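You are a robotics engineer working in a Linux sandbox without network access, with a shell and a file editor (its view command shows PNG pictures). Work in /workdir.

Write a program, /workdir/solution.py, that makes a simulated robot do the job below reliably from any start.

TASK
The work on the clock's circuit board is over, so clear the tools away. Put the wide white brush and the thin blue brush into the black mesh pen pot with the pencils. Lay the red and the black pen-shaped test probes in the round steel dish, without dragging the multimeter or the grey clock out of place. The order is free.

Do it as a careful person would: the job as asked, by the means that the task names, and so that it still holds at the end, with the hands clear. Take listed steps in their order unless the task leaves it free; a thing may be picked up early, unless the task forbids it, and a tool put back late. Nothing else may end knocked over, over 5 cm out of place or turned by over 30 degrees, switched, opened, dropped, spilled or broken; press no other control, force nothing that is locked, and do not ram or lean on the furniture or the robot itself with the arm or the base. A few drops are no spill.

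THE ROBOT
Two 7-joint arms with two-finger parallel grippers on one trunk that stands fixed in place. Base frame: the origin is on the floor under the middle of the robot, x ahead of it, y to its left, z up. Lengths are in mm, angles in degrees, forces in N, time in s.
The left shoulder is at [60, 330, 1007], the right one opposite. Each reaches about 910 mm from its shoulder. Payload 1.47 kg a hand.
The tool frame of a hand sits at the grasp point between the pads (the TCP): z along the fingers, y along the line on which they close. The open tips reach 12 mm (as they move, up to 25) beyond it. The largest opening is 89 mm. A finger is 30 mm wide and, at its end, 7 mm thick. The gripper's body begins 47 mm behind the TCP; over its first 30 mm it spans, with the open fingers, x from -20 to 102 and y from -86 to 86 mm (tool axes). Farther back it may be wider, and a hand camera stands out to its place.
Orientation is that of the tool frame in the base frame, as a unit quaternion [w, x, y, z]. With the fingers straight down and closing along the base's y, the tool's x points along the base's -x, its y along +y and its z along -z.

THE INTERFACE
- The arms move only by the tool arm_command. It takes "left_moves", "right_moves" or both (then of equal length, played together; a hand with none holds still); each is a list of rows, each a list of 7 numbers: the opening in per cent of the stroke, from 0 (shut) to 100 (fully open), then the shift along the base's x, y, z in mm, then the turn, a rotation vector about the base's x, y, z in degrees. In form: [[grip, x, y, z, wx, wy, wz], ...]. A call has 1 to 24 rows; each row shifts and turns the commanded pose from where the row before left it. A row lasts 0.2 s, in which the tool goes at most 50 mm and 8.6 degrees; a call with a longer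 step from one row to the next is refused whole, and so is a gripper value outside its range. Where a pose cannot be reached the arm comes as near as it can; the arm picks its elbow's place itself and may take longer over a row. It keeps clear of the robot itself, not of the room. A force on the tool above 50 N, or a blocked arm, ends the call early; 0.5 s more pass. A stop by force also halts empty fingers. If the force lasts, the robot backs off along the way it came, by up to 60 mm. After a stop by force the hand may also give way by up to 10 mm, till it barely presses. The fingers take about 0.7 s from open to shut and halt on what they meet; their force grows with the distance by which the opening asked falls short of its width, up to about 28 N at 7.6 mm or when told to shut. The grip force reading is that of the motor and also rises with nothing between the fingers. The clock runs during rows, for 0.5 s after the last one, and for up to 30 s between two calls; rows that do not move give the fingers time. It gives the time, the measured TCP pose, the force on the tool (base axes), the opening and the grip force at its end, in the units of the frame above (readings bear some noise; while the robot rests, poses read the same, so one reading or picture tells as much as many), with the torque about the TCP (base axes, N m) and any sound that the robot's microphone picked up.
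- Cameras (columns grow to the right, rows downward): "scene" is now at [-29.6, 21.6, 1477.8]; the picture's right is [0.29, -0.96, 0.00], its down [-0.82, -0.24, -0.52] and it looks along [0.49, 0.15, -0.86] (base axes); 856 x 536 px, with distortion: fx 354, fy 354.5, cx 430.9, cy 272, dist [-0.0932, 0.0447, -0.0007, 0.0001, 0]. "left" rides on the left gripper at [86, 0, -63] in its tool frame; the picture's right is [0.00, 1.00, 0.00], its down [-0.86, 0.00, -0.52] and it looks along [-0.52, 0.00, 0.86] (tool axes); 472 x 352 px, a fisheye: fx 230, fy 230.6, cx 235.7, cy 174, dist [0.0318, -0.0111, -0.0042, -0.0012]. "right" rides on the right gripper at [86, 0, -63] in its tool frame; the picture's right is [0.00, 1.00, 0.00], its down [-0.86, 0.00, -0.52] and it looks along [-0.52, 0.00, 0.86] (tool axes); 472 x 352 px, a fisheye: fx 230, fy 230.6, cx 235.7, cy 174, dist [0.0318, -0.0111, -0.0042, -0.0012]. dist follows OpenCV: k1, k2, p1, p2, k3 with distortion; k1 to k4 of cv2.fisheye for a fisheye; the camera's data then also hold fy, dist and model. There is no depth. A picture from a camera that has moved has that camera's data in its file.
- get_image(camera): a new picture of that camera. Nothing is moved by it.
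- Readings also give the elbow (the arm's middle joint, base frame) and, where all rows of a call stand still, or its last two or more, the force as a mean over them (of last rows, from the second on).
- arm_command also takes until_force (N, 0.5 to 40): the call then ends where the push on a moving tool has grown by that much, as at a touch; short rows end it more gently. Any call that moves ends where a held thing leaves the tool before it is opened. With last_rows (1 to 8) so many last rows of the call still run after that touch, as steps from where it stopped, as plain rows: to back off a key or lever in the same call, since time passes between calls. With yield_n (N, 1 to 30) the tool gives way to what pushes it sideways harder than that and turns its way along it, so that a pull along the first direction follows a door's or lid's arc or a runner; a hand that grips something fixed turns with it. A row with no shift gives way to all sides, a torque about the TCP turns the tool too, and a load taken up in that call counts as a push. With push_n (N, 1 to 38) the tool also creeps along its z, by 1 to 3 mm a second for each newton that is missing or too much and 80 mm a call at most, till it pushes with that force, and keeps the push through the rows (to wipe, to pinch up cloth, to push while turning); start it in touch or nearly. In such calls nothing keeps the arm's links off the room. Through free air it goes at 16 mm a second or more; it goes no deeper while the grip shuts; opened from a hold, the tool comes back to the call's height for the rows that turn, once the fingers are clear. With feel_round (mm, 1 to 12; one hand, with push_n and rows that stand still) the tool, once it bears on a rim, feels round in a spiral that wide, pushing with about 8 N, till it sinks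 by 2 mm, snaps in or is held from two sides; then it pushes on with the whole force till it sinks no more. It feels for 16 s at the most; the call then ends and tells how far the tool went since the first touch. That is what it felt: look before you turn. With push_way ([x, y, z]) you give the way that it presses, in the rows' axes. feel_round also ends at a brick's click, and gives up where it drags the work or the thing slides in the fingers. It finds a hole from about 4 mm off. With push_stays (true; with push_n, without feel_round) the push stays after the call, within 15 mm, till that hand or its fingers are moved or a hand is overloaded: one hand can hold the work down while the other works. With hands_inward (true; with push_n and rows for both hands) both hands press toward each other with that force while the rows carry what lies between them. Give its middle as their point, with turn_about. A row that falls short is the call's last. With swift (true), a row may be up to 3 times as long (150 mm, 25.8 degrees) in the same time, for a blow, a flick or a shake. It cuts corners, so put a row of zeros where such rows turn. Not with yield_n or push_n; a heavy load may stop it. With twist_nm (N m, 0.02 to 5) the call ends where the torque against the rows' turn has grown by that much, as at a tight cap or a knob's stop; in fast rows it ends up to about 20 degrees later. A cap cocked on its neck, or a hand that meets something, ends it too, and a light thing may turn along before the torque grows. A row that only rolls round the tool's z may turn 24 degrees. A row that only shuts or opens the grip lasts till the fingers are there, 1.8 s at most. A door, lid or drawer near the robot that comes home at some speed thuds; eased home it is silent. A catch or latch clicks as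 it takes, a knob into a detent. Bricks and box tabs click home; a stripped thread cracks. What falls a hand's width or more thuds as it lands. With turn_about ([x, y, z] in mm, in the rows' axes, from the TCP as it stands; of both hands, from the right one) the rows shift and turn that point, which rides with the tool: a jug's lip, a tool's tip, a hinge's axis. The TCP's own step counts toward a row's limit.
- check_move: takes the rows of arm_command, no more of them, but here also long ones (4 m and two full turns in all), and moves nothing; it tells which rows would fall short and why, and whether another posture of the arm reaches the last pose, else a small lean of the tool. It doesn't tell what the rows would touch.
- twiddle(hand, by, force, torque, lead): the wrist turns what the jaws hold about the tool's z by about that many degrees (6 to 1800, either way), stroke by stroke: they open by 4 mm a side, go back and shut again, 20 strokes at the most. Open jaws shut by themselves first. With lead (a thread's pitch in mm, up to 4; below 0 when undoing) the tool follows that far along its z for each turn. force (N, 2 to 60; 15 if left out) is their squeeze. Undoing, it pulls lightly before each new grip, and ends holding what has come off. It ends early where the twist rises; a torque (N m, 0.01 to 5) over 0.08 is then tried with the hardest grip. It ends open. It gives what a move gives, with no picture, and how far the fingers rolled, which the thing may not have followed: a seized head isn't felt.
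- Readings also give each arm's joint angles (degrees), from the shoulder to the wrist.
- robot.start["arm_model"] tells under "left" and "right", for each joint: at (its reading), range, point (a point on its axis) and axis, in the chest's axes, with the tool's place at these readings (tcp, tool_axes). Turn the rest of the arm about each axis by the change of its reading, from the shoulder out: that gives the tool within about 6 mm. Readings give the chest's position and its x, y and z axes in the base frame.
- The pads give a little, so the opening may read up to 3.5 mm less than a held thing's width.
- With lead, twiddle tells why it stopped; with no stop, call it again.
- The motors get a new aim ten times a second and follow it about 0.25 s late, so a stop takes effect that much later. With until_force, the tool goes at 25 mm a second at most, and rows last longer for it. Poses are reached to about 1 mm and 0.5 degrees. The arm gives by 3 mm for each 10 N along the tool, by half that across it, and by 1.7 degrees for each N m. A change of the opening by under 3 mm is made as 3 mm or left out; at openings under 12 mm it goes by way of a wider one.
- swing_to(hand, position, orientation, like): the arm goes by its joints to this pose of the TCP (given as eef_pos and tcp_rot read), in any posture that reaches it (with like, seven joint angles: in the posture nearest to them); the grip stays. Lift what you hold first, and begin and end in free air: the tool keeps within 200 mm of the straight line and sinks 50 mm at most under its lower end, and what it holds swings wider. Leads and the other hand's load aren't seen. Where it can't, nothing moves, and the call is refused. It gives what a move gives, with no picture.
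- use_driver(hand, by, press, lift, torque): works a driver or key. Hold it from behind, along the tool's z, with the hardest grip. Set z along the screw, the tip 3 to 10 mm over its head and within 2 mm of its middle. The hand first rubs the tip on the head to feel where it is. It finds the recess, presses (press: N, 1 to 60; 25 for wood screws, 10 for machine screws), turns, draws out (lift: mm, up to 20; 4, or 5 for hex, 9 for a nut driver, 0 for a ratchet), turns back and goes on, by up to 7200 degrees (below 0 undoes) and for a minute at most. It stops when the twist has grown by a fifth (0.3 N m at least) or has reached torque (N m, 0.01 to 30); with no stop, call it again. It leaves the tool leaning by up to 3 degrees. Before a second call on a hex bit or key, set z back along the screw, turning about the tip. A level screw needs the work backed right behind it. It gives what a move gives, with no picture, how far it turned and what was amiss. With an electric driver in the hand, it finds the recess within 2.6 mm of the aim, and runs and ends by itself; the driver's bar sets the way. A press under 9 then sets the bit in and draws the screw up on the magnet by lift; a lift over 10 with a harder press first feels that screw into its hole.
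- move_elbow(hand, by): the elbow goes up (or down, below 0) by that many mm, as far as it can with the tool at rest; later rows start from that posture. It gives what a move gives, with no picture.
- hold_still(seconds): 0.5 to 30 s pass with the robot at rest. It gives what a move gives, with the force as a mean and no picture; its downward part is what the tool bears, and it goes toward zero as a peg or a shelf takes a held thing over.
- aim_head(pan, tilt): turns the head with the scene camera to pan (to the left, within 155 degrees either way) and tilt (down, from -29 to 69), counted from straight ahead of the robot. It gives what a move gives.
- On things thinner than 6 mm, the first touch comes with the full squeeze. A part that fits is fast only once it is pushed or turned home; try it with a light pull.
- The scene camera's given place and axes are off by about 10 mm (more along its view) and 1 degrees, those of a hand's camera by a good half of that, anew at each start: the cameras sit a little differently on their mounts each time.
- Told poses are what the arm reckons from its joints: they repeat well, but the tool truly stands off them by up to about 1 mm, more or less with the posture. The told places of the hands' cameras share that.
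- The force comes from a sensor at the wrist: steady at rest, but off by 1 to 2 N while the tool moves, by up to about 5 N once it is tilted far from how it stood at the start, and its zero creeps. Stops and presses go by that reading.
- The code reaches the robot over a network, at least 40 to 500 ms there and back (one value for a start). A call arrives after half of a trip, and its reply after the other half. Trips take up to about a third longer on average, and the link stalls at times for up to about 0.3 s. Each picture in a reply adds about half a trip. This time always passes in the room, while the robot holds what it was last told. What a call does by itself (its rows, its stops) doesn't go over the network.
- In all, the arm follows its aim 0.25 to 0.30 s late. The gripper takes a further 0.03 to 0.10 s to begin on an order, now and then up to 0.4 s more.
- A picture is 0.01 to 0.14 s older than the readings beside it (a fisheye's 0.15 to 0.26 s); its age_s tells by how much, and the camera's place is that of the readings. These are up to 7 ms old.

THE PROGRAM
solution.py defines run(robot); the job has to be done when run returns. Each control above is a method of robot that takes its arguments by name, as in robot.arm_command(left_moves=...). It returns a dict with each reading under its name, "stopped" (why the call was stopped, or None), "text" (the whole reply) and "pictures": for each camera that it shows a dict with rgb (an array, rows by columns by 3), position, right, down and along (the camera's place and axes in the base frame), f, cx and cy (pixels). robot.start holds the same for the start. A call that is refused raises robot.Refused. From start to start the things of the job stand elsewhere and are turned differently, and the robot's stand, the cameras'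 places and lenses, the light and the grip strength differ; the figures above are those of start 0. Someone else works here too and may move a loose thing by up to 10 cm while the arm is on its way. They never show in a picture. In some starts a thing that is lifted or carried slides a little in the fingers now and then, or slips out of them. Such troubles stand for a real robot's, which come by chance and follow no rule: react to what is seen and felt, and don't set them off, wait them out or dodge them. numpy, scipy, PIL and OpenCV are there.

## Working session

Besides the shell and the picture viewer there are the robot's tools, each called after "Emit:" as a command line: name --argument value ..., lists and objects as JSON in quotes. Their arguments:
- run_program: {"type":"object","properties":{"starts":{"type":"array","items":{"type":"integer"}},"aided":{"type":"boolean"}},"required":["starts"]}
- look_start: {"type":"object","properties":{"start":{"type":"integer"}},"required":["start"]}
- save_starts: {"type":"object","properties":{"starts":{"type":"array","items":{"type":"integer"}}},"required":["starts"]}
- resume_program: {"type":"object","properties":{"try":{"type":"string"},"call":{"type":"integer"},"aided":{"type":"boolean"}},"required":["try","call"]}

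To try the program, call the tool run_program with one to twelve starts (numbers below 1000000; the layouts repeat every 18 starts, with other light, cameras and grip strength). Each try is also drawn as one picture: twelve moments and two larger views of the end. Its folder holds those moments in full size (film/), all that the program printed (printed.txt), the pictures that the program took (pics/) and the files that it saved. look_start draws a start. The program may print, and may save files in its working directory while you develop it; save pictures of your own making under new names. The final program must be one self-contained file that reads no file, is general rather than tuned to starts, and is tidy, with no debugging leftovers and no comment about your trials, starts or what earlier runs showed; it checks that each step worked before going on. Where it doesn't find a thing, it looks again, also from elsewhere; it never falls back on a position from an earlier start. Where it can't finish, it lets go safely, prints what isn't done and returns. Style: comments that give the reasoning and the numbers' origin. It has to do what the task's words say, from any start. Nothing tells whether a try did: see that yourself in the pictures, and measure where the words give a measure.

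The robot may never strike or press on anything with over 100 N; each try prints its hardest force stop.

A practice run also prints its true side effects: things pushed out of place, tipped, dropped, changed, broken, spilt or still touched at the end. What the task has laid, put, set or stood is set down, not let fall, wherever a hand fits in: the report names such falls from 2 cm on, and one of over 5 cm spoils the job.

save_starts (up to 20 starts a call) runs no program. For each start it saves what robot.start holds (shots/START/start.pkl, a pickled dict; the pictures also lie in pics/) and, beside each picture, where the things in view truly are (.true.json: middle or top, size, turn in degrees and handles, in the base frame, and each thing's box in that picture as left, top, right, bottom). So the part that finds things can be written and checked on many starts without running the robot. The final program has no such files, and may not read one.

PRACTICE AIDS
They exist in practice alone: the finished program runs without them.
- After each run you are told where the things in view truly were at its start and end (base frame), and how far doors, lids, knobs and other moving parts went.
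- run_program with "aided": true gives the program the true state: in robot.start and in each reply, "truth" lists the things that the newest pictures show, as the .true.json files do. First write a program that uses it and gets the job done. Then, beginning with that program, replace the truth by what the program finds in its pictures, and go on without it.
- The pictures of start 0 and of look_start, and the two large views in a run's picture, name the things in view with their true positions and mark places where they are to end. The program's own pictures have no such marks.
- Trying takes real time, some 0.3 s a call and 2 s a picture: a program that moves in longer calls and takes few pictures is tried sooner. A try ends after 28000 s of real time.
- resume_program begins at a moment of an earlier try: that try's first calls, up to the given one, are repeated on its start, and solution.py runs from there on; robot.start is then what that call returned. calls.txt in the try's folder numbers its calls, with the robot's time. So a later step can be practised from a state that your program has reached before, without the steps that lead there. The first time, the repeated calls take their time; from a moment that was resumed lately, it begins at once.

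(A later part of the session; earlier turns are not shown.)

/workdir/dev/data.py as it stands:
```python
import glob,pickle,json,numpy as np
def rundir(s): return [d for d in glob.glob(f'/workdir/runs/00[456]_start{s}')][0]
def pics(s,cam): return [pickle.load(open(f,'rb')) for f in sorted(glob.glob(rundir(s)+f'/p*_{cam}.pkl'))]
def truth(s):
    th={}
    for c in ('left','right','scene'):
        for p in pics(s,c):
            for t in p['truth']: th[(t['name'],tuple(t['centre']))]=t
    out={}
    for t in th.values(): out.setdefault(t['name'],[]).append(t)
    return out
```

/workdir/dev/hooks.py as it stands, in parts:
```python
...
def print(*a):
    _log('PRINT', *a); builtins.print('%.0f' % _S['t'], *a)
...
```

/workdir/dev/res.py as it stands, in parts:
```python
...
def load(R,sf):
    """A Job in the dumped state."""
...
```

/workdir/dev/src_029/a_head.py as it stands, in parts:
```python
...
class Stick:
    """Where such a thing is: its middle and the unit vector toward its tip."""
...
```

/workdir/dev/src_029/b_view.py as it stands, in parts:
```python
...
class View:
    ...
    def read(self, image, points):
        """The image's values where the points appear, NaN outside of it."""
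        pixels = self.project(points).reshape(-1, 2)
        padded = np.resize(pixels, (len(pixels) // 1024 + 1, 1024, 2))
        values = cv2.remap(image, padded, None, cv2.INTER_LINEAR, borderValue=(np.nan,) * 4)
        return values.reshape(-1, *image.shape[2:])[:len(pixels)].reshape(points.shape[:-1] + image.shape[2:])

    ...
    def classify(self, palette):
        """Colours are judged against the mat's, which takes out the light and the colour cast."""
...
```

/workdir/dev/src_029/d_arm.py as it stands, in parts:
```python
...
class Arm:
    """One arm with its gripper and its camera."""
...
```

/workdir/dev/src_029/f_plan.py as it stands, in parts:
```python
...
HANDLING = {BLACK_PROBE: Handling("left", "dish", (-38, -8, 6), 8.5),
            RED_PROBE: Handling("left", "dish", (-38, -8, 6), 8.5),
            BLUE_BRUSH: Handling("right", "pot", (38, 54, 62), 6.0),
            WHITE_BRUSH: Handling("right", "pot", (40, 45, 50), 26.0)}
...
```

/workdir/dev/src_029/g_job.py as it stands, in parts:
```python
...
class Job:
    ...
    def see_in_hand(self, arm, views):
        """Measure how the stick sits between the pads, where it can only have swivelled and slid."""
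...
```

View /workdir/v/a.png

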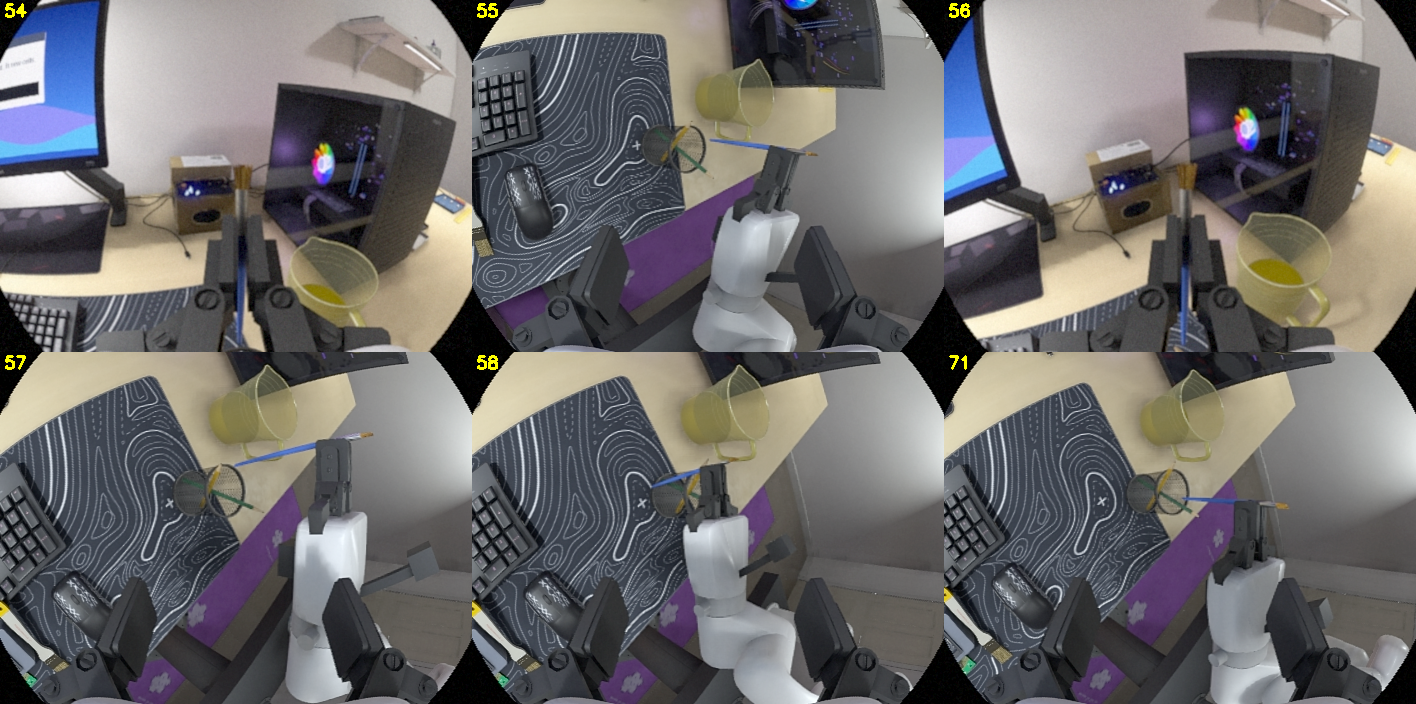

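```bash
cd /workdir; cat src/b_view.py; ls dev | tr '\n' ' '; grep -E "calib|survey" runs/030_start13/log.txt; python - <<'EOF'
import pickle
for n in ('054_right','055_left','056_right','057_left'):
    p=pickle.load(open(f'/workdir/runs/030_start13/p{n}.pkl','rb'))
    print(n,[t for t in p['truth'] if 'fine' in t['name']], p['held'])
EOF
```

```text
# ---------------------------------------------------------------------------------- pictures

class View:
    """One picture of a hand camera, with a map per colour of how well each pixel fits it."""

    def __init__(self, picture, tcp, tool, gap):
        self.picture, self.tcp, self.tool, self.gap = picture, tcp, tool, gap
        self.rgb = picture["rgb"].astype(np.float32)
        self.maps = {}
        self.remount(np.zeros(6))

    def remount(self, mount):
        """Correct the told place of the camera by a shift and a turn in its own axes."""
        told = np.array([self.picture[k] for k in ("right", "down", "along")])
        self.position = self.picture["position"] + mount[:3] @ told
        self.axes = Rotation.from_rotvec(mount[3:6], degrees=True).as_matrix() @ told

    def project(self, points):
        p = self.picture
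        x = ((points - self.position) @ self.axes.T).astype(np.float32)
        r = np.hypot(x[..., 0], x[..., 1]) + 1e-6
        angle = np.minimum(np.arctan2(r, x[..., 2]), 1.6)
        scale = angle * np.polyval(np.float32([*p["dist"][3::-1], 1]), angle * angle) / r
        return x[..., :2] * scale[..., None] * np.float32([p["f"], p["fy"]]) + np.float32([p["cx"], p["cy"]])

    def on_plane(self, pixels, z):
        p = self.picture
        lens = np.array([[p["f"], 0, p["cx"]], [0, p["fy"], p["cy"]], [0, 0, 1]])
        xy = cv2.fisheye.undistortPoints(pixels.reshape(-1, 1, 2).astype(float), lens, np.array(p["dist"], float))
        rays = np.c_[xy[:, 0], np.ones(len(xy))] @ self.axes
        return self.position + rays * ((z - self.position[2]) / rays[:, 2:])

    def usable(self):
        """1 where the picture shows the room, NaN on the own hand and on the lens's dim rim."""
        rows, columns = self.rgb.shape[:2]
        hidden = np.zeros((rows, columns), np.uint8)
        steps = np.array(list(product(np.linspace(0, 1, 4), repeat=3)))
        for low, high in hand_boxes(self.gap)[:-2]:
            pixels = self.project(self.tcp + (low + steps * (high - low)) @ self.tool.T)
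            cv2.fillConvexPoly(hidden, cv2.convexHull(pixels.astype(np.int32)), 1)
        hidden = cv2.dilate(hidden, np.ones((9, 9), np.uint8))
        v, u = np.ogrid[:rows, :columns]
        rim = np.hypot(u - self.picture["cx"], v - self.picture["cy"]) > 1.03 * self.picture["f"]
        return np.where((hidden > 0) | rim, np.nan, 1).astype(np.float32)

    def read(self, image, points):
        """The image's values where the points appear, NaN outside of it."""
        pixels = self.project(points).reshape(-1, 2)
        padded = np.resize(pixels, (len(pixels) // 1024 + 1, 1024, 2))
        values = cv2.remap(image, padded, None, cv2.INTER_LINEAR, borderValue=(np.nan,) * 4)
        return values.reshape(-1, *image.shape[2:])[:len(pixels)].reshape(points.shape[:-1] + image.shape[2:])

    def sample(self, colour, points):
        return self.read(self.maps[colour], points)

    def tones(self, gains):
        """Brightness, brightness without the mat's thin white lines, and excess of blue."""
        rgb = blur(self.rgb * gains, 0.9)
        light = rgb.mean(2)
        ground = blur(cv2.morphologyEx(light, cv2.MORPH_OPEN, np.ones((7, 7))), 1.0)
        return light, ground, rgb[..., 2] - rgb[..., :2].mean(2)

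    def classify(self, palette):
        """Colours are judged against the mat's, which takes out the light and the colour cast."""
        r, g, b = np.log(blur(self.rgb * palette.gains, 0.6) + 4).transpose(2, 0, 1)
        light, ground, blue = self.tones(palette.gains)
        usable = self.usable()
        # Black plastic is as dark as the mat, but has only half of its blue tinge: 0 on the mat
        # and on its lines, about 1 on the plastic, 2 on anything plain grey or white.
        dull = (palette.tinge(light, ground) - blue) / (0.11 * ground + 1)
        spots = self.read(np.dstack([ground, dull]) * usable[..., None], palette.spots)
        matlike = np.abs(spots[:, 1]) < 0.5
        level = np.median(spots[matlike, 0]) if matlike.sum() > 300 else palette.level
        maps = {"red": ramp(r - g, 0.3, 0.7) * ramp(r - b, 0.2, 0.5),
                "blue": ramp(b - r, 0.42, 0.75) * ramp(g - r, 0.0, 0.12),
                "yellow": ramp(g - b, 0.12, 0.35) * ramp(r - g, -0.05, 0.03) * ramp(r - g, 0.75, 0.55),
                "green": ramp(g - r, 0.12, 0.35) * ramp(g - b, -0.05, 0.05),
                "white": (ramp(light / level, 1.0, 1.8) * ramp(np.abs(r - b - 0.08), 0.3, 0.18)
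                          * np.maximum(ramp(dull, 0.8, 1.4), ramp(light / level, 2.8, 3.4))),
                "glint": ramp(light / (ground + 1), 1.1, 1.8),
                "dull": np.clip(dull, -0.5, 1.5),
                "not mat": np.clip(dull, -0.5, 1.2),
                "light": np.log(blur(self.rgb.mean(2), 0.6) + 10)}
        coloured = np.maximum.reduce([maps[c] for c in ("red", "yellow", "green")])
        maps["black"] = maps["not mat"] * (1 - coloured) * ramp(ground / level, 2.8, 2.0)
        maps["dark"] = maps["not mat"] * ramp(light / level, 3.0, 1.8)
        maps["mat"] = blur(ramp(np.abs(dull), 0.7, 0.3) * ramp(ground / level, 1.9, 1.5), 1.0)
        # A lead is red, or a thin black line that is neither one of the mat's nor a red thing's fringe.
        line = (np.clip(maps["black"], 0, 1) * ramp(light / (ground + 1), 1.35, 1.1)
                * (1 - cv2.dilate(maps["red"], np.ones((5, 5)))))
        maps["lead"] = np.maximum(cv2.morphologyEx(line, cv2.MORPH_TOPHAT, np.ones((9, 9))), 0.6 * maps["red"])
        self.maps = {name: (image * usable).astype(np.float32) for name, image in maps.items()}

    def without(self, stick, margin, colour, value):
        """A colour's map in which a stick, if one is given, and a margin round it have this value."""
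        image = self.maps[colour].copy()
        if stick:
            ends = self.project(stick.line()[[0, -1]]).round().astype(int).tolist()
            width = 2 * (stick.shape.half_width + margin) * self.picture["f"] / norm(stick.centre - self.position)
            cv2.line(image, *ends, value, int(width) + 1)
        return image

    def disc(self, centre, radius):
        """The pixels that a level disc covers."""
        outline = self.project(centre + radius * heading(np.arange(0, 360, 10.0)))
        return cv2.fillPoly(np.zeros(self.rgb.shape[:2], np.uint8), [outline.astype(np.int32)], 1) > 0

    def mark_dish(self, dish):
        """On steel the black probe is told by being darker than what is round it, not by its tinge."""
        light = np.log(blur(self.rgb.max(2), 0.8) + 10)
        size = 2 * int(11 * self.picture["f"] / norm(dish - self.position)) + 3
        # Opening takes the highlight off the probe, closing then takes the probe off the steel.
        light = cv2.morphologyEx(light, cv2.MORPH_OPEN, np.ones((5, 5)))
        steel = cv2.morphologyEx(light, cv2.MORPH_CLOSE, cv2.getStructuringElement(cv2.MORPH_ELLIPSE, (size, size)))
        dark = ramp(steel - light, 0.08, 0.4) * (1 - self.maps["red"])
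        # The dish's wall is a dark band itself, so nothing is concluded there.
        whole = self.disc(dish + UP * DISH_HEIGHT, DISH_RADIUS + 3) | self.disc(dish, DISH_FLOOR_RADIUS + 6)
        floor = self.disc(dish + UP * DISH_FLOOR, DISH_FLOOR_RADIUS - 2) & self.disc(dish + UP * DISH_HEIGHT, DISH_RADIUS - 3)
        self.maps["black"][whole] = self.maps["not mat"][whole] = np.where(floor, dark, np.nan)[whole]


class Palette:
    """How the mat looks to one camera, learnt from the desk's middle, most of which it covers."""

    def __init__(self, views, spots):
        self.spots = spots
        seen = np.vstack([v.read(blur(v.rgb, 1.5) * v.usable()[..., None], spots) for v in views])
        seen = seen[np.isfinite(seen[:, 1])]
        dark = seen[seen[:, 1] < np.percentile(seen[:, 1], 60)]
        chroma = np.log((dark[:, ::2] + 1) / (dark[:, 1:2] + 1))
        # Among the dark things the mat is the bluer cluster.
        blueness = chroma[:, 1] - chroma[:, 0]
        middle = np.median(chroma[blueness > np.percentile(blueness, 55)], 0)
        for _ in range(5):
            middle = chroma[norm(chroma - middle) < 0.05].mean(0)
        # With the mat's log(R/G) at -0.08 and its log(B/G) at 0.19, white things come out white.
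        self.gains = np.exp([-0.08 - middle[0], 0, 0.19 - middle[1]]).astype(np.float32)
        tones = np.vstack([v.read(np.dstack(v.tones(self.gains)) * v.usable()[..., None], spots) for v in views])
        light, ground, blue = tones[np.isfinite(tones[:, 0])].T
        self.level = np.median(ground[np.abs(blue / (ground + 1) - 0.25) < 0.05])
        self.weights = np.array([0.24, 0.1, 0.0])
        for width in (0.07, 0.05, 0.05):
            mat = (np.abs(blue - self.tinge(light, ground)) < width * (ground + 5)) & (ground < 1.5 * self.level)
            terms = np.c_[ground, light - ground, np.ones_like(light)]
            self.weights = np.linalg.lstsq(terms[mat], blue[mat], rcond=None)[0]

    def tinge(self, light, ground):
        """The excess of blue that the mat would have at this brightness."""
        a, b, c = self.weights.astype(np.float32)
        return a * ground + b * (light - ground) + c


def match_patches(views, plane, reach):
    """Pixel pairs that show the same bit of the mat, found on views laid flat onto the plane."""
    half, flat, pairs = 20, [], []
    for view in views:
        grey = view.read(np.log(view.rgb.mean(2) + 20) * view.usable(), plane)
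        steep = norm(plane - view.position) < 1.6 * (view.position[2] - plane[0, 0, 2])
        good = (np.isfinite(grey) & steep).astype(np.uint8)
        grey = np.nan_to_num(grey, nan=np.nanmean(grey))
        good = cv2.erode(good, np.ones((2 * half + 1,) * 2, np.uint8), borderValue=0)
        # The keyboard has more corners than the mat, and its keys would pass for the plane.
        good[cv2.blur(np.nan_to_num(view.sample("mat", plane)), (2 * half + 1,) * 2) < 0.6] = 0
        good[:half + reach] = good[-half - reach - 1:] = good[:, :half + reach] = good[:, -half - reach - 1:] = 0
        flat.append((blur(grey, 0.8) - blur(grey, 4), good))
    for i, j in combinations(range(len(views)), 2):
        corners = cv2.goodFeaturesToTrack(flat[i][0], 80, 0.01, 18, mask=flat[i][1] & flat[j][1], blockSize=15)
        found = []
        for u, v in [] if corners is None else corners[:, 0].astype(int):
            wide = half + reach
            fit = cv2.matchTemplate(flat[j][0][v - wide:v + wide + 1, u - wide:u + wide + 1],
                                    flat[i][0][v - half:v + half + 1, u - half:u + half + 1], cv2.TM_CCOEFF_NORMED)
            _, best, _, (du, dv) = cv2.minMaxLoc(fit)
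            if best > 0.7 and 0 < min(du, dv) and max(du, dv) < 2 * reach:
                peak = [d - reach + (a - c) / (2 * (a - 2 * b + c) - 1e-9)
                        for d, (a, b, c) in ((dv, fit[dv - 1:dv + 2, du]), (du, fit[dv, du - 1:du + 2]))]
                found.append((plane[v, u], plane[v, u] + [*peak, 0]))
        if found:
            here, there = np.array(found).transpose(1, 0, 2)
            pairs.append((views[i], views[i].project(here), views[j], views[j].project(there)))
    return pairs


def calibrate(views, xs, ys, floor):
    """The camera's mount and the mat's height at which all views agree on the mat's pattern.

    Returns both, and the median disagreement that is left (infinite with too few matches).
    """
    def errors(x):
        for view in views:
            view.remount(x)
        apart = [(a.on_plane(pa, x[6]) - b.on_plane(pb, x[6]))[:, :2].ravel() for a, pa, b, pb in pairs]
        # The mount is off by some 5 mm, more along the view, and half a degree, as the description has it.
        return np.concatenate(apart + [x[:3] / [5, 5, 10], x[3:6] / 0.5])

    x = np.r_[np.zeros(6), floor]
    for reach, noise in ((32, 1.5), (12, 1.0), (6, 0.6)):
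        for view in views:
            view.remount(x)
        pairs = match_patches(views, grid(xs, ys, x[6]), reach)
        if sum(len(pair[1]) for pair in pairs) < 25:
            return np.zeros(6), floor, np.inf
        x = least_squares(errors, x, loss="cauchy", f_scale=noise).x
    return x[:6], x[6], np.median(norm(errors(x)[:-6].reshape(-1, 2)))


at.py base.py bk.py cal2.pkl calib.pkl calib.py cam.py data.py e10.py e11.py e12.py e13.py e2.py e3.py e4.py e5.py e6.py e7.py e8.py e9.py ed.py hooks.py jump.py kin.py lg.sh mv.py off.py p2.sh pg.py pv.py quiet.py res.py res.txt rn.py sm.sh src_013 src_017 src_020 src_029 t1.py t10.py t11.py t12.py t2.py t3.py t4.py t5.py t6.py t7.py t8.py t9.py u1.py u2.py u3.py u4.py u5.py u6.py w1.py w2.py w3.py w4.py w5.py w6.py w7.py w8.py w9.py x1.py x10.py x11.py x2.py x3.py x4.py x5.py x6.py x7.py x8.py x9.py y1.py y2.py y3.py y4.py y5.py y6.py y7.py y8.py y9.py    20 calib [-2.66, -3.2, 0.57, -0.16, -0.11, -0.3] 753.5 0.52
   51 calib [-1.25, -0.39, 1.42, -0.18, 0.32, 0.43] 752.5 0.36
   56 survey floor 753.0 edges 492.0 -254.0 646.0 (141s)
054_right [{'name': 'fine brush', 'centre': [696.0, -192.0, 986.0], 'size': [168.0, 9.0, 6.0], 'yaw': 84.0, 'tilt': 91, 'foot_top_z': [902.0, 1070.0]}] ('blue brush', array([-43.94789765,   0.        ,  18.57679202]), array([0.98996235, 0.        , 0.14133134]))
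055_left [{'name': 'fine brush', 'centre': [696.0, -192.0, 986.0], 'size': [168.0, 9.0, 6.0], 'yaw': 84.0, 'tilt': 91, 'foot_top_z': [902.0, 1070.0]}] None
056_right [{'name': 'fine brush', 'centre': [722.0, -198.0, 981.0], 'size': [168.0, 9.0, 6.0], 'yaw': -61.0, 'tilt': 84, 'foot_top_z': [897.0, 1065.0]}] ('blue brush', array([-39.82175928,   2.46814865,  17.57876802]), array([ 0.98056712, -0.12742476,  0.1491679 ]))
057_left [{'name': 'fine brush', 'centre': [722.0, -198.0, 981.0], 'size': [168.0, 9.0, 6.0], 'yaw': -61.0, 'tilt': 84, 'foot_top_z': [897.0, 1065.0]}] None
```

```bash
cd /workdir; cat dev/off.py; grep -l see_in_hand dev/*.py; grep -h see_in_hand runs/0{17,20,29,30}_*/log.txt | awk '{$1="";print}' | sed -E 's/world (blue|white) brush.*/\1/' | sed -E 's/\[ +/[/g; s/ +/ /g' | sort -k9 | awk '{print}' | wc -l
```

```text
import sys,glob,pickle,os,time; sys.path.insert(0,'/workdir/dev')
import data
for f in sorted(glob.glob('/workdir/src/[a-d]_*.py')): exec(compile(open(f).read(),f,'exec'))
np.set_printoptions(suppress=True,precision=2,linewidth=220)
def save(f,im): cv2.imwrite(f,np.ascontiguousarray(np.clip(np.nan_to_num(im),0,255).astype(np.uint8)[...,::-1]))
def mkview(p):
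    st=p['state'];h=p['cam']; q=st[h+'_tcp_rot']
    return View(p,np.array(st[h+'_eef_pos']),Rotation.from_quat([*q[1:],q[0]]).as_matrix(),st[h+'_finger_gap'])
YS={'right':(-350,250),'left':(50,680)}
_c='/workdir/dev/cal2.pkl'; CAL=pickle.load(open(_c,'rb')) if os.path.exists(_c) else {}
def survey(s,h):
    V=[mkview(p) for p in data.pics(s,h)]
    if (s,h) not in CAL:
        CAL[s,h]=calibrate(V,np.arange(380,920.),np.arange(*YS[h],1.),750); pickle.dump(CAL,open(_c,'wb'))
    m,z,e=CAL[s,h]
    for v in V: v.remount(m)
    pal=Palette(V,grid(np.arange(490,800,3.),np.arange(-260,580,3.),z).reshape(-1,3))
    for v in V: v.classify(pal)
    return V,z,pal
def tile(ims,cols):
    ims=list(ims)
    while len(ims)%cols: ims.append(ims[0]*0)
    return np.vstack([np.hstack(ims[i:i+cols]) for i in range(0,len(ims),cols)])
def g3(m,a=255,b=0): return np.dstack([np.nan_to_num(m*a+b,nan=90),np.nan_to_num(m*a+b),np.nan_to_num(m*a+b)])
dev/hooks.py
dev/w5.py
dev/x9.py
90
```

```bash
cd /workdir; cat dev/rn.py; cat dev/x9.py; cat dev/res.py dev/e12.py dev/at.py
```

```text
import sys,glob,pickle,os,time,re; sys.path.insert(0,'/workdir/dev')
for f in sorted(glob.glob('/workdir/src/[a-z]_*.py')): exec(compile(open(f).read(),f,'exec'))
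np.set_printoptions(suppress=True,precision=2,linewidth=220)
def save(f,im): cv2.imwrite('/workdir/v/'+f,np.ascontiguousarray(np.clip(np.nan_to_num(im),0,255).astype(np.uint8)[...,::-1]))
def tile(ims,cols):
    ims=list(ims)
    while len(ims)%cols: ims.append(ims[0]*0)
    return np.vstack([np.hstack(ims[i:i+cols]) for i in range(0,len(ims),cols)])
def g3(m,a=255,b=0): return np.dstack([np.nan_to_num(m*a+b,nan=90),np.nan_to_num(m*a+b),np.nan_to_num(m*a+b)])
def st(s): return 'None' if s is None else f'{s.shape.name} {np.round(s.centre,1)} {np.round(s.axis*100).astype(int)} sc {s.score:.2f}'
class Run:
    def __init__(s,name):
        s.d=glob.glob(f'/workdir/runs/{name}*')[0] if '_' not in name else f'/workdir/runs/{name}'
        s.files=sorted(glob.glob(s.d+'/p[0-9]*.pkl')); s.log=open(s.d+'/log.txt').read()
        s.floor=float(re.search(r'survey floor ([\d.]+)',s.log).group(1)); s.pal={}; s.mount={}
        s.nsurvey=len(re.findall(r'look p',s.log[:s.log.index('survey floor')]))
        for h in('right','left'):
            mine=[i for i,f in enumerate(s.files) if h in f]; later=[i for i in mine if i>=s.nsurvey]
            s.mount[h]=s.p(later[0])['mount'] if later else np.zeros(6)
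            V=[s.raw(i) for i in mine if i<s.nsurvey]
            s.pal[h]=Palette(V,grid(np.arange(490,800,3),np.arange(-260,580,3),s.floor).reshape(-1,3))
    def p(s,i): return pickle.load(open(s.files[i],'rb'))
    def raw(s,i):
        p=s.p(i); t=p['state'];h=p['cam']; q=t[h+'_tcp_rot']
        v=View(p,np.array(t[h+'_eef_pos']),Rotation.from_quat([*q[1:],q[0]]).as_matrix(),t[h+'_finger_gap']); v.remount(s.mount[h]); return v
    def v(s,i):
        v=s.raw(i); v.classify(s.pal[v.picture['cam']]); return v
    def truth(s,i,name): return [t for t in s.p(i)['truth'] if name in t['name']]
def crop(v,im,c,half=60,sc=3):
    u=v.project(np.array(c,float)); M=np.float32([[sc,0,half*sc-u[0]*sc],[0,sc,half*sc-u[1]*sc]])
    return cv2.warpAffine(np.nan_to_num(im).astype(np.float32),M,(int(2*half*sc),)*2,flags=cv2.INTER_CUBIC)

class FakeRobot:
    def __init__(s,start): s.start=pickle.load(open(f'/workdir/shots/{start%18}/start.pkl','rb'))
def load(R,sf):
    """A Job in the dumped state."""
    start=int(re.search(r'start(\d+)',R.d).group(1)); J=Job(FakeRobot(start)); S=pickle.load(open(R.d+'/'+sf,'rb'))
    J.desk.__dict__.update(S['desk']); J.desk.field=None
    by={s.name:s for s in (*HANDLING,*PENCILS)}
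    J.desk.sticks={by[k]:Stick(by[k],*v,0.8) for k,v in S['sticks'].items()}
    for h,a in S['arms'].items():
        held=a.pop('held'); J.arms[h].__dict__.update(a); J.arms[h].held=held and Stick(by[held[0]],*held[1:])
    return J
exec(open('/workdir/dev/rn.py').read())
# all in-hand cases of brushes: own view + watcher views
cases=[]
for name in sorted(os.listdir('/workdir/runs')):
    if not ('010'<=name<'011' or '013'<=name<'014' or name>='016'): continue
    L=open(f'/workdir/runs/{name}/log.txt').read().split('\n')
    R=None
    for i,l in enumerate(L):
        if 'see_in_hand' in l and 'brush' in l:
            R=R or Run(name)
            pics=[]
            for k in range(i-1,0,-1):
                m=re.search(r'look p(\d+) (\w+)',L[k])
                if m:
                    pics.append(int(m.group(1)))
                    if m.group(2)=='right': break
            own=R.p(pics[-1]); nm='fine' if 'blue' in l else 'flat'
            T=[t for q in pics for t in R.truth(q,nm)]
            if own['held'] and T: cases.append((name,pics,[R.raw(q) for q in pics],[R.pal[R.p(q)['cam']] for q in pics],own['held'],T[-1]))
pickle.dump(cases,open('/tmp/hand_cases.pkl','wb')); print(len(cases))

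import glob, re, os
class Run:
    def __init__(s,name):
        s.d=glob.glob(f'/workdir/runs/{name}*')[0] if '_' not in name else f'/workdir/runs/{name}'
        s.files=sorted(glob.glob(s.d+'/p[0-9]*.pkl')); s.log=open(s.d+'/log.txt').read()
        s.floor=float(re.search(r'survey floor ([\d.]+)',s.log).group(1)); s.pal={}; s.mount={}
        s.nsurvey=len(re.findall(r'look p',s.log[:s.log.index('survey floor')]))
        for h in('right','left'):
            mine=[i for i,f in enumerate(s.files) if h in f]; later=[i for i in mine if i>=s.nsurvey]
            s.mount[h]=s.p(later[0])['mount'] if later else np.zeros(6)
            V=[s.raw(i) for i in mine if i<s.nsurvey]
            s.pal[h]=Palette(V,grid(np.arange(490,800,3),np.arange(-260,580,3),s.floor).reshape(-1,3))
    def p(s,i): return pickle.load(open(s.files[i],'rb'))
    def raw(s,i):
        p=s.p(i); t=p['state'];h=p['cam']; q=t[h+'_tcp_rot']
        v=View(p,np.array(t[h+'_eef_pos']),Rotation.from_quat([*q[1:],q[0]]).as_matrix(),t[h+'_finger_gap']); v.remount(s.mount[h]); return v
    def v(s,i):
        v=s.raw(i); v.classify(s.pal[v.picture['cam']]); return v
    def truth(s,i,name): return [t for t in s.p(i)['truth'] if name in t['name']]
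class FakeRobot:
    def __init__(s,start): s.start=pickle.load(open(f'/workdir/shots/{start%18}/start.pkl','rb'))
def load(R,sf):
    """A Job in the dumped state."""
    start=int(re.search(r'start(\d+)',R.d).group(1)); J=Job(FakeRobot(start)); S=pickle.load(open(R.d+'/'+sf,'rb'))
    J.desk.__dict__.update(S['desk']); J.desk.field=None
    by={s.name:s for s in (*HANDLING,*PENCILS)}
    J.desk.sticks={by[k]:Stick(by[k],*v,0.8) for k,v in S['sticks'].items()}
    for h,a in S['arms'].items():
        held=a.pop('held'); J.arms[h].__dict__.update(a); J.arms[h].held=held and Stick(by[held[0]],*held[1:])
    return J

def resumed(robot):
    """The job as it stood at the dump that matches the robot's time."""
    t = robot.start['t']; here = np.r_[robot.start['left_eef_pos'], robot.start['right_eef_pos']]
    def off(f):
        A = pickle.load(open(f, 'rb'))['arms']; return norm(np.r_[A['left']['position'], A['right']['position']] - here)
    f = min([f for f in glob.glob('/workdir/runs/*/s[0-9]*.pkl') if abs(int(f[-8:-4]) - t) < 2.5 and os.path.exists(f[:-9] + 'p011_left.pkl')], key=off)
    name = f.split('/')[-2]; R = Run(name); J = load(R, f[-9:])
    for h, a in J.arms.items():
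        a.robot, a.mount, a.palette = _R(robot), R.mount[h], R.pal[h]
        a.note(robot.start); a.grip = 0 if a.held else a.gap / .889
    _log('resumed', name, os.getcwd())
    return J

def run(robot):
    J = resumed(robot); arm = J.arms['left']
    f = J.hover
    def hover(arm, *a): arm.look(); return f(arm, *a)
    J.hover = hover
    J.attempt(J.put_away, J.desk.sticks[RED_PROBE], [])
    J.attempt(J.locate, RED_PROBE)
# at.py run what : call number and time of each put_away of that thing
import sys,re
for run in sys.argv[2:]:
    L=open(f'/workdir/runs/{run}/log.txt').read().split('\n'); C=[l.split() for l in open(f'/workdir/runs/{run}/calls.txt') if l[0].isdigit()]
    for i,l in enumerate(L):
        if 'find_stick '+sys.argv[1] in l and 'home False' in l and 'choose_grip' in L[i+1]:
            t=float(l.split()[0]); c=[c for c in C if float(c[1])<=t+0.9 and c[3]=='get_image'][-1]; print(run,c[:2],t)
```

```bash
cd /workdir; time python dev/x9.py; cat > dev/z1.py <<'EOF'
exec(open('/workdir/dev/rn.py').read())
cases=pickle.load(open('/tmp/hand_cases.pkl','rb'))
by={s.name:s for s in HANDLING}
class A:
    held_stick=Arm.held_stick; hold=Arm.hold
def prep(c):
    name,pics,V,pals,held,T=c
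    for v,p in zip(V,pals): v.classify(p)
    a=A(); own=V[-1]; a.position,a.tool=own.tcp,own.tool; a.held=Stick(by[held[0]],held[1].copy(),held[2].copy())
    return a,V[-2::-1]+[own]
if __name__=='__main__':
  for c in cases:
    name,pics,V,pals,held,T=c
    a,V=prep(c); tc=(np.array(T['centre'])-a.position)@a.tool
    Job.see_in_hand(None,a,V)
    f=lambda x:' '.join('%5.1f'%k for k in x)
    print(name[:12].ljust(12),pics[-1],len(V)-1,held[0][:2],'true',f(tc),'|prior',f(held[1]-tc),'ay %3d'%(100*held[2][1]),'|est',f(a.held.centre-tc),'ay %3d'%(100*a.held.axis[1]),'sw %3d'%np.degrees(np.arcsin(np.cross(held[2],a.held.axis)[1])))
    for v in V: v.maps={}
EOF
python dev/z1.py > /tmp/z1.txt; wc -l /tmp/z1.txt; grep " bl " /tmp/z1.txt
```

```text
19 /tmp/z1.txt
010_start7   54 2 bl true  45.6   0.5  23.9 |prior   0.3  -0.5  -0.0 ay   0 |est  -1.6   0.2   1.0 ay   0 sw   0
010_start8   97 2 bl true -53.7   0.4  27.9 |prior  -3.7  -0.4   0.9 ay   0 |est   0.1  -0.9  -0.0 ay   0 sw  -1
010_start8   100 2 bl true -54.3   0.7  27.7 |prior  24.7  -1.2  -0.8 ay   0 |est   0.7  -0.7   0.2 ay   0 sw   0
010_start9   47 2 bl true  48.8   0.8  23.1 |prior  -2.9  -0.8  -0.5 ay   0 |est  -2.8   0.5   0.9 ay   0 sw   0
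013_start10  60 1 bl true  52.7  -0.1  21.4 |prior   0.1   0.1   0.1 ay   0 |est   0.1   0.5   0.6 ay   0 sw   0
013_start11  44 1 bl true  51.1   0.5  21.6 |prior  -0.4  -0.5   0.1 ay   0 |est  -0.2   0.8  -0.7 ay   2 sw   1
013_start11  51 1 bl true  55.3  -0.2  22.2 |prior  -0.7   0.2   0.5 ay   0 |est  -0.5   1.1  -1.2 ay   2 sw   1
013_start11  58 1 bl true  53.5  -0.5  22.1 |prior   1.2   0.5  -0.4 ay   0 |est   1.3   1.3  -0.8 ay   1 sw   0
013_start12  51 2 bl true -53.2  -0.6  23.5 |prior   0.4   0.6  -1.7 ay   0 |est   0.4   0.1  -0.1 ay   0 sw   0
013_start8   35 2 bl true -50.2  -0.1  21.3 |prior  -0.6   0.1   0.8 ay   0 |est  -0.6  -0.5   0.3 ay   0 sw   0
013_start8   38 2 bl true -51.5  -0.1  21.0 |prior  19.1  -0.7   0.8 ay   0 |est   1.2  -0.4   0.3 ay   2 sw   1Traceback (most recent call last):
  File "/workdir/dev/x9.py", line 6, in <module>
    L=open(f'/workdir/runs/{name}/log.txt').read().split('\n')
      ~~~~^^^^^^^^^^^^^^^^^^^^^^^^^^^^^^^^^
FileNotFoundError: [Errno 2] No such file or directory: '/workdir/runs/018_start45/log.txt'

real	0m8.489s
user	0m7.678s
sys	0m0.720s
```

```bash
cd /workdir; sed -i "s/if not ('010'<=name<'011' or '013'<=name<'014' or name>='016'): continue/if name[:3] not in ('013','016','017','020','029','030') and name<'031' or not os.path.exists(f'\/workdir\/runs\/{name}\/p011_left.pkl'): continue/" dev/x9.py; time python dev/x9.py; python dev/z1.py > /tmp/z1.txt; wc -l /tmp/z1.txt; grep " bl " /tmp/z1.txt | sed 's/_start/_/'
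```

```text
114
114 /tmp/z1.txt
013_10  60 1 bl true  52.7  -0.1  21.4 |prior   0.1   0.1   0.1 ay   0 |est   0.1   0.5   0.6 ay   0 sw   0
013_11  44 1 bl true  51.1   0.5  21.6 |prior  -0.4  -0.5   0.1 ay   0 |est  -0.2   0.8  -0.7 ay   2 sw   1
013_11  51 1 bl true  55.3  -0.2  22.2 |prior  -0.7   0.2   0.5 ay   0 |est  -0.5   1.1  -1.2 ay   2 sw   1
013_11  58 1 bl true  53.5  -0.5  22.1 |prior   1.2   0.5  -0.4 ay   0 |est   1.3   1.3  -0.8 ay   1 sw   0
013_12  51 2 bl true -53.2  -0.6  23.5 |prior   0.4   0.6  -1.7 ay   0 |est   0.4   0.1  -0.1 ay   0 sw   0
013_8   35 2 bl true -50.2  -0.1  21.3 |prior  -0.6   0.1   0.8 ay   0 |est  -0.6  -0.5   0.3 ay   0 sw   0
013_8   38 2 bl true -51.5  -0.1  21.0 |prior  19.1  -0.7   0.8 ay   0 |est   1.2  -0.4   0.3 ay   2 sw   1
016_29  35 1 bl true  43.5   0.3  21.9 |prior   0.3  -0.3   1.0 ay   0 |est   0.4   1.0  -0.4 ay   0 sw   0
016_31  36 1 bl true -45.3   0.1  20.3 |prior   1.0  -0.1  -2.2 ay   0 |est  -0.8   0.5  -1.8 ay   0 sw   2
016_32  35 2 bl true  37.4   0.2  25.5 |prior   2.1  -0.2  -0.9 ay   0 |est   0.2  -1.1   0.9 ay  -3 sw   1
016_33  43 2 bl true -39.1   0.0  21.9 |prior  -1.4  -0.0  -0.0 ay   0 |est  -1.4   0.4   0.4 ay   0 sw   0
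016_34  73 2 bl true -43.5  -0.0  22.2 |prior  -0.1   0.0   0.7 ay   0 |est  -0.1   1.2   1.1 ay   0 sw   0
016_35  42 1 bl true  37.2   0.7  22.5 |prior  -0.5  -0.7  -0.3 ay   0 |est  -2.4   2.1   0.4 ay   3 sw   0
017_36  35 2 bl true -38.4  -0.0  22.9 |prior  -0.3   0.0  -0.7 ay   0 |est  -0.5   1.8   1.0 ay  -1 sw  -1
017_37  38 2 bl true -43.5   0.4  22.1 |prior  -0.5  -0.4  -0.5 ay   0 |est  -0.6   1.9   0.7 ay  -2 sw  -1
017_38  50 1 bl true  41.0  -0.7  22.3 |prior   0.7   0.7   0.3 ay   0 |est   0.6   1.1   0.5 ay   0 sw   0
017_39  41 1 bl true  35.7  -0.2  22.1 |prior   0.5   0.2  -0.3 ay   0 |est   6.5   1.0  -0.1 ay   2 sw   0
017_40  68 2 bl true  43.6   0.3  21.7 |prior  -0.1  -0.3  -0.1 ay   0 |est  -0.1   0.3  -0.2 ay   1 sw   0
017_41  35 2 bl true -42.7   0.1  21.1 |prior  -0.3  -0.1   0.4 ay   0 |est  -0.4   0.0   0.8 ay   0 sw   0
017_42  41 1 bl true -43.6   0.7  21.8 |prior   0.1  -0.7   0.2 ay   0 |est   0.2   2.0   0.3 ay  -3 sw   0
017_43  35 2 bl true  45.5   0.7  22.1 |prior   0.7  -0.7  -0.1 ay   0 |est   0.8  -0.2   0.9 ay   0 sw   0
017_43  38 2 bl true  45.7   0.5  22.9 |prior   0.5  -0.0   0.2 ay   0 |est   0.5  -0.0   0.2 ay   0 sw   0
017_44  37 2 bl true -43.9  -0.0  22.4 |prior   1.0   0.0   0.1 ay   0 |est   0.9  -1.8  -0.7 ay  -1 sw   0
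017_45  40 2 bl true  42.8   0.3  21.9 |prior  -0.5  -0.3   0.6 ay   0 |est  -0.2   0.2   3.0 ay   1 sw   1
017_48  42 2 bl true -37.9  -0.8  24.2 |prior  -1.6   0.8  -1.2 ay   0 |est  -1.6   0.7  -0.9 ay   1 sw   0
020_40  64 2 bl true  48.0   0.1  21.9 |prior  -0.3  -0.1  -0.4 ay   0 |est  -0.2   0.7  -0.1 ay   2 sw   0
020_46  45 1 bl true -36.7   0.2  21.6 |prior   0.7  -0.2   0.3 ay   0 |est  -3.4   1.8   0.4 ay   0 sw   0
020_46  47 2 bl true -36.5  -0.1  21.7 |prior  -3.5   2.1   0.4 ay   0 |est  -3.6  -1.6   0.6 ay  -1 sw   0
020_47  35 1 bl true  43.3   0.5  21.9 |prior   0.4  -0.5  -0.9 ay   0 |est   2.4   0.5   1.3 ay   3 sw   0
020_50  35 1 bl true  44.6  -0.7  22.5 |prior   3.0   0.7  -1.1 ay   0 |est   4.8   0.9   0.9 ay   0 sw  -1
020_50  48 1 bl true  40.6  -0.4  21.8 |prior   2.5   0.4  -0.0 ay   0 |est   4.5   1.0   0.4 ay   0 sw   0
020_58  53 1 bl true  44.0  -0.3  21.5 |prior  -0.4   0.3  -0.0 ay   0 |est  -0.4   0.1   0.5 ay   0 sw   0
020_59  40 2 bl true -45.3  -0.3  22.4 |prior   1.0   0.3  -1.0 ay   0 |est   1.0   2.1  -0.7 ay   0 sw   0
029_54  35 2 bl true -41.9  -0.5  22.3 |prior  -0.9   0.5  -0.4 ay   0 |est  -1.0   3.4   2.9 ay  -1 sw  -1
029_56  41 2 bl true  50.5   0.1  22.5 |prior  -0.8  -0.1  -0.8 ay   0 |est  -0.8   0.2  -1.0 ay   0 sw   0
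029_63  40 2 bl true  41.7  -0.7  22.0 |prior  -0.7   0.7  -0.2 ay   0 |est  -0.8  -0.2   0.9 ay   0 sw  -1
029_64  45 2 bl true  37.2   1.2  22.9 |prior  -0.3  -1.2  -1.0 ay   0 |est   1.7  -0.4   0.6 ay  -1 sw   0
029_65  35 1 bl true  40.7  -0.8  23.1 |prior  -0.5   0.8  -1.2 ay   0 |est   1.4   1.5   0.5 ay   0 sw  -1
029_66  40 2 bl true -36.9  -0.5  21.9 |prior   0.5   0.5   0.5 ay   0 |est  -1.5   1.2   1.0 ay   0 sw  -1
029_76  35 2 bl true -42.7   0.1  21.5 |prior  -0.2  -0.1   0.7 ay   0 |est  -0.1  -0.6  -0.1 ay   1 sw   0
029_77  43 2 bl true -42.8  -0.1  22.6 |prior  -0.6   0.1  -0.6 ay   0 |est  -2.6   0.9  -1.0 ay   0 sw   0
030_1   51 2 bl true -45.7   0.1  21.6 |prior  -1.8  -0.1  -0.1 ay   0 |est  -1.8   0.4   0.2 ay   0 sw   0
030_1   54 2 bl true -45.6   0.3  22.4 |prior  -1.9   0.2  -0.6 ay   0 |est  -1.9  -0.3  -0.2 ay   0 sw   0
030_13  54 1 bl true -44.1  -0.4  17.6 |prior   0.1   0.4   1.0 ay   0 |est   4.3   2.9   0.0 ay -12 sw   0
030_13  56 1 bl true -43.8  -0.1  17.3 |prior   4.0   2.6   0.3 ay -12 |est -17.7   6.5  -2.1 ay -21 sw   2
030_13  59 1 bl true -43.9  -0.2  17.2 |prior -17.6   6.6  -2.0 ay -21 |est -17.9   5.5  -2.8 ay -23 sw   2
030_13  61 1 bl true -44.1   0.5  17.4 |prior -17.7   4.8  -3.0 ay -23 |est -18.0   3.7  -3.1 ay -23 sw  -1
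030_13  63 1 bl true -44.6  -0.5  17.3 |prior -17.5   4.7  -3.0 ay -23 |est -15.7   4.7  -3.3 ay -25 sw   0
030_13  70 1 bl true -38.1  -0.4  22.1 |prior  -0.5   0.4   0.6 ay   0 |est -24.5   7.8  -2.1 ay -21 sw  -2
030_13  72 1 bl true -38.3  -0.6  21.5 |prior -24.3   8.0  -1.5 ay -21 |est -24.2   8.5  -0.0 ay -23 sw   4
030_13  74 1 bl true -38.5  -0.4  21.5 |prior -24.0   8.3  -0.1 ay -23 |est -23.8   8.1  -1.3 ay -17 sw  -2
030_13  76 1 bl true -38.3  -0.1  22.3 |prior -24.0   7.8  -2.0 ay -17 |est -24.0   9.8  -0.2 ay -28 sw   3
030_13  94 1 bl true -37.2  -0.5  21.6 |prior  -0.9   0.5   1.0 ay   0 |est   1.1   1.3  -0.9 ay  -1 sw   0
030_3   57 2 bl true -46.6   0.2  37.0 |prior   0.3  -0.2  -0.1 ay   0 |est  -1.3   0.1   1.4 ay   0 sw   0
030_3   60 1 bl true -46.6  -0.1  37.6 |prior  -1.3   0.4   0.8 ay   0 |est  -1.4   0.8   0.3 ay   0 sw   0
030_6   55 1 bl true  48.4  -0.4  22.1 |prior  -1.0   0.4   0.4 ay   0 |est  -0.8   2.3  -0.5 ay   3 sw   0
030_6   57 1 bl true  48.5  -0.4  21.9 |prior  -0.9   2.3  -0.4 ay   3 |est  -0.9   1.9  -1.0 ay   2 sw   0
030_7   51 2 bl true  40.8   0.2  23.9 |prior   0.6  -0.2  -2.2 ay   0 |est   0.6   0.2   0.4 ay   0 sw   0
030_7   54 1 bl true  40.4  -0.4  23.9 |prior   1.0   0.8   0.4 ay   0 |est   1.1   2.3   1.0 ay   2 sw   0
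030_9   64 2 bl true -42.5   0.1  22.3 |prior   0.4  -0.1  -0.8 ay   0 |est  -1.7   0.7   0.3 ay   0 sw   0
real	0m14.091s
user	0m11.680s
sys	0m2.486s
```

```bash
cd /workdir; grep " wh " /tmp/z1.txt | sed 's/_start/_/; s/  */ /g'
```

```text
013_10 71 2 wh true 44.9 -0.9 17.0 |prior 2.4 0.9 -0.9 ay 0 |est 2.4 -1.4 -1.0 ay -1 sw 0
013_11 95 1 wh true 43.4 -0.1 16.1 |prior 3.3 0.1 -0.1 ay 0 |est 3.3 0.1 -0.1 ay 0 sw 0
013_12 63 1 wh true -45.6 -0.1 22.1 |prior -2.3 0.1 -4.2 ay 0 |est -2.2 -1.0 -0.9 ay 2 sw 4
013_8 50 2 wh true 43.5 0.1 17.1 |prior 3.7 -0.1 -0.7 ay 0 |est 8.3 -6.8 -4.5 ay -4 sw -1
016_29 46 1 wh true 43.9 0.2 22.2 |prior 1.8 -0.2 -0.8 ay 0 |est 1.8 -0.2 -0.8 ay 0 sw 0
016_31 47 1 wh true 33.2 0.5 32.3 |prior 3.0 -0.5 -1.9 ay 0 |est 3.0 -0.5 -1.9 ay 0 sw 0
016_32 47 2 wh true 44.1 -0.8 12.8 |prior 2.4 0.8 -0.5 ay 0 |est 2.3 -1.9 -2.0 ay -1 sw 0
016_33 55 2 wh true 44.5 0.6 29.4 |prior 2.1 -0.6 -7.8 ay 0 |est 2.1 -0.6 -7.8 ay 0 sw 0
016_33 58 2 wh true 44.3 0.4 28.9 |prior 2.2 -0.4 -7.3 ay 0 |est 2.2 -0.4 -7.3 ay 0 sw 0
016_34 85 2 wh true 43.4 -0.1 10.7 |prior 2.4 0.1 -2.1 ay 0 |est 2.7 -1.7 -0.3 ay 0 sw -1
016_35 53 2 wh true 43.5 0.3 14.3 |prior 2.6 -0.3 -1.9 ay 0 |est 2.7 -2.2 -1.0 ay 0 sw -1
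017_36 47 1 wh true -45.9 -0.6 9.0 |prior -0.5 0.6 0.3 ay 0 |est -4.5 1.1 0.1 ay 1 sw 0
017_37 50 2 wh true 45.5 -0.3 12.9 |prior 0.7 0.3 -0.6 ay 0 |est 4.8 -0.8 1.9 ay 0 sw 0
017_38 61 2 wh true 40.6 1.0 33.1 |prior 2.6 -1.0 -2.2 ay 0 |est 2.3 -4.4 -0.7 ay -1 sw 0
017_39 52 2 wh true 49.7 0.0 27.2 |prior -4.7 -0.0 -2.9 ay 0 |est 1.2 -3.2 -0.4 ay -4 sw -1
017_40 80 2 wh true 40.1 0.6 32.8 |prior 2.6 -0.6 -0.8 ay 0 |est 2.9 -0.9 -1.3 ay 3 sw 1
017_41 47 2 wh true -45.2 0.2 17.5 |prior -1.2 -0.2 -1.3 ay 0 |est -1.2 -1.9 2.6 ay 1 sw 0
017_42 52 1 wh true 44.1 -0.8 23.5 |prior 1.3 0.8 -0.9 ay 0 |est 8.2 -10.1 -1.4 ay -6 sw -2
017_43 50 1 wh true -45.1 -1.2 12.4 |prior -1.8 1.2 -0.3 ay 0 |est -2.0 1.7 2.2 ay 0 sw 0
017_44 49 2 wh true -47.0 -0.7 17.2 |prior -0.7 0.7 -0.8 ay 0 |est -0.6 -1.0 1.6 ay 2 sw 0
017_45 55 2 wh true -44.7 0.3 13.9 |prior -1.4 -0.3 -1.5 ay 0 |est -1.8 0.2 3.8 ay 0 sw -1
017_46 153 1 wh true 44.7 -0.2 18.9 |prior 3.0 0.2 -0.3 ay 0 |est 9.2 -3.5 -0.3 ay 1 sw 9
017_46 155 2 wh true 45.2 -0.4 19.6 |prior 8.6 -3.4 -1.0 ay 1 |est 5.0 1.9 -0.5 ay 0 sw 2
017_46 158 1 wh true 44.6 -0.3 19.6 |prior 3.6 1.5 -0.5 ay -1 |est 3.6 1.5 -0.5 ay -1 sw 0
017_46 160 1 wh true 45.0 -0.1 19.0 |prior 3.2 1.3 0.2 ay -1 |est 3.2 1.3 0.2 ay -1 sw 0
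017_46 162 2 wh true 45.6 -0.0 19.0 |prior 2.6 1.2 0.2 ay -1 |est 0.7 3.3 0.7 ay 1 sw 0
017_48 54 1 wh true 38.8 -1.0 30.9 |prior 4.0 1.0 0.4 ay 0 |est 7.8 -7.8 2.0 ay -1 sw 0
020_40 76 2 wh true -45.3 -0.4 16.0 |prior -0.9 0.4 -1.7 ay 0 |est -1.0 1.1 -0.3 ay 1 sw 0
020_40 79 1 wh true -44.5 -0.5 15.3 |prior -1.8 1.1 0.4 ay 1 |est -7.7 1.1 -2.9 ay 0 sw 1
020_46 59 1 wh true -45.3 -0.2 20.9 |prior -1.9 0.2 -0.9 ay 0 |est -7.9 2.0 -0.6 ay 0 sw 0
020_47 46 1 wh true 44.5 -0.2 21.3 |prior 2.1 0.2 -5.4 ay 0 |est 2.1 0.2 -5.4 ay 0 sw 0
020_50 62 1 wh true 47.0 -0.2 23.1 |prior -0.7 0.2 -6.6 ay 0 |est -0.7 0.2 -6.6 ay 0 sw 0
020_58 88 2 wh true 38.8 0.5 31.9 |prior 4.1 -0.5 -0.1 ay 0 |est 1.6 -1.3 1.5 ay -1 sw 0
020_59 52 2 wh true -46.3 -0.2 14.2 |prior -0.1 0.2 -5.0 ay 0 |est -0.9 0.2 2.3 ay 2 sw 4
029_54 47 1 wh true 40.7 -0.1 32.5 |prior 2.1 0.1 -0.9 ay 0 |est 2.1 0.1 -0.9 ay 0 sw 0
029_56 53 1 wh true -40.9 0.0 7.0 |prior -3.1 -0.0 -2.2 ay 0 |est -3.7 2.1 0.4 ay 0 sw 0
029_63 52 1 wh true -44.7 0.4 21.9 |prior -1.1 -0.4 -9.1 ay 0 |est -1.3 1.2 -1.7 ay 0 sw 8
029_64 57 2 wh true 46.1 0.4 22.3 |prior -0.2 -0.4 -2.5 ay 0 |est 3.7 -1.9 -1.2 ay 1 sw -1
029_65 46 1 wh true 46.2 -0.9 21.1 |prior -0.0 0.9 -4.7 ay 0 |est -0.0 0.9 -4.7 ay 0 sw 0
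029_66 52 1 wh true 41.0 0.5 33.4 |prior 1.8 -0.5 -1.5 ay 0 |est 1.8 -0.5 -1.5 ay 0 sw 0
029_76 47 2 wh true 40.7 0.1 32.3 |prior 2.0 -0.1 -1.1 ay 0 |est 1.2 1.4 1.4 ay -2 sw 0
029_77 55 1 wh true 42.1 -0.4 35.1 |prior 0.5 0.4 -4.5 ay 0 |est 0.5 0.4 -4.5 ay 0 sw 0
030_1 73 2 wh true 48.4 -0.4 17.8 |prior -1.7 0.4 -5.3 ay 0 |est 4.6 -0.8 -2.7 ay 0 sw -3
030_1 76 1 wh true 47.7 0.1 17.6 |prior 5.3 -1.2 -2.5 ay 0 |est 5.3 -1.2 -2.5 ay 0 sw 0
030_13 112 1 wh true 40.9 0.4 31.2 |prior 2.0 -0.4 -0.6 ay 0 |est 2.0 -0.4 -0.6 ay 0 sw 0
030_13 114 1 wh true 40.6 -0.2 30.9 |prior 2.2 0.2 -0.2 ay 0 |est 5.6 0.9 2.3 ay 0 sw -2
030_3 78 2 wh true 42.4 0.0 27.4 |prior 2.5 -0.0 -1.3 ay 0 |est 2.3 -2.4 -0.2 ay -1 sw 0
030_6 75 2 wh true 47.6 0.1 18.6 |prior -0.0 -0.1 -2.9 ay 0 |est 4.0 -0.4 -2.1 ay 0 sw 0
030_6 79 2 wh true 47.6 0.2 18.6 |prior 4.0 -0.5 -2.2 ay 0 |est 4.0 -0.5 -2.2 ay 0 sw 0
030_6 82 1 wh true 48.8 0.3 18.4 |prior 2.8 -0.6 -2.0 ay 0 |est 2.8 -0.6 -2.0 ay 0 sw 0
030_7 72 1 wh true 44.1 -0.2 12.3 |prior 1.3 0.2 -3.4 ay 0 |est -0.1 1.4 1.5 ay 0 sw -1
030_7 74 1 wh true 43.5 -0.3 12.3 |prior 0.5 1.6 1.5 ay 0 |est 0.5 1.6 1.5 ay 0 sw 0
030_7 76 1 wh true 44.0 0.3 12.4 |prior 0.0 1.0 1.4 ay 0 |est -2.0 0.9 1.0 ay -1 sw -1
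030_9 86 1 wh true 47.0 0.2 8.8 |prior -0.8 -0.2 -0.1 ay 0 |est -0.8 -0.2 -0.1 ay 0 sw 0
```

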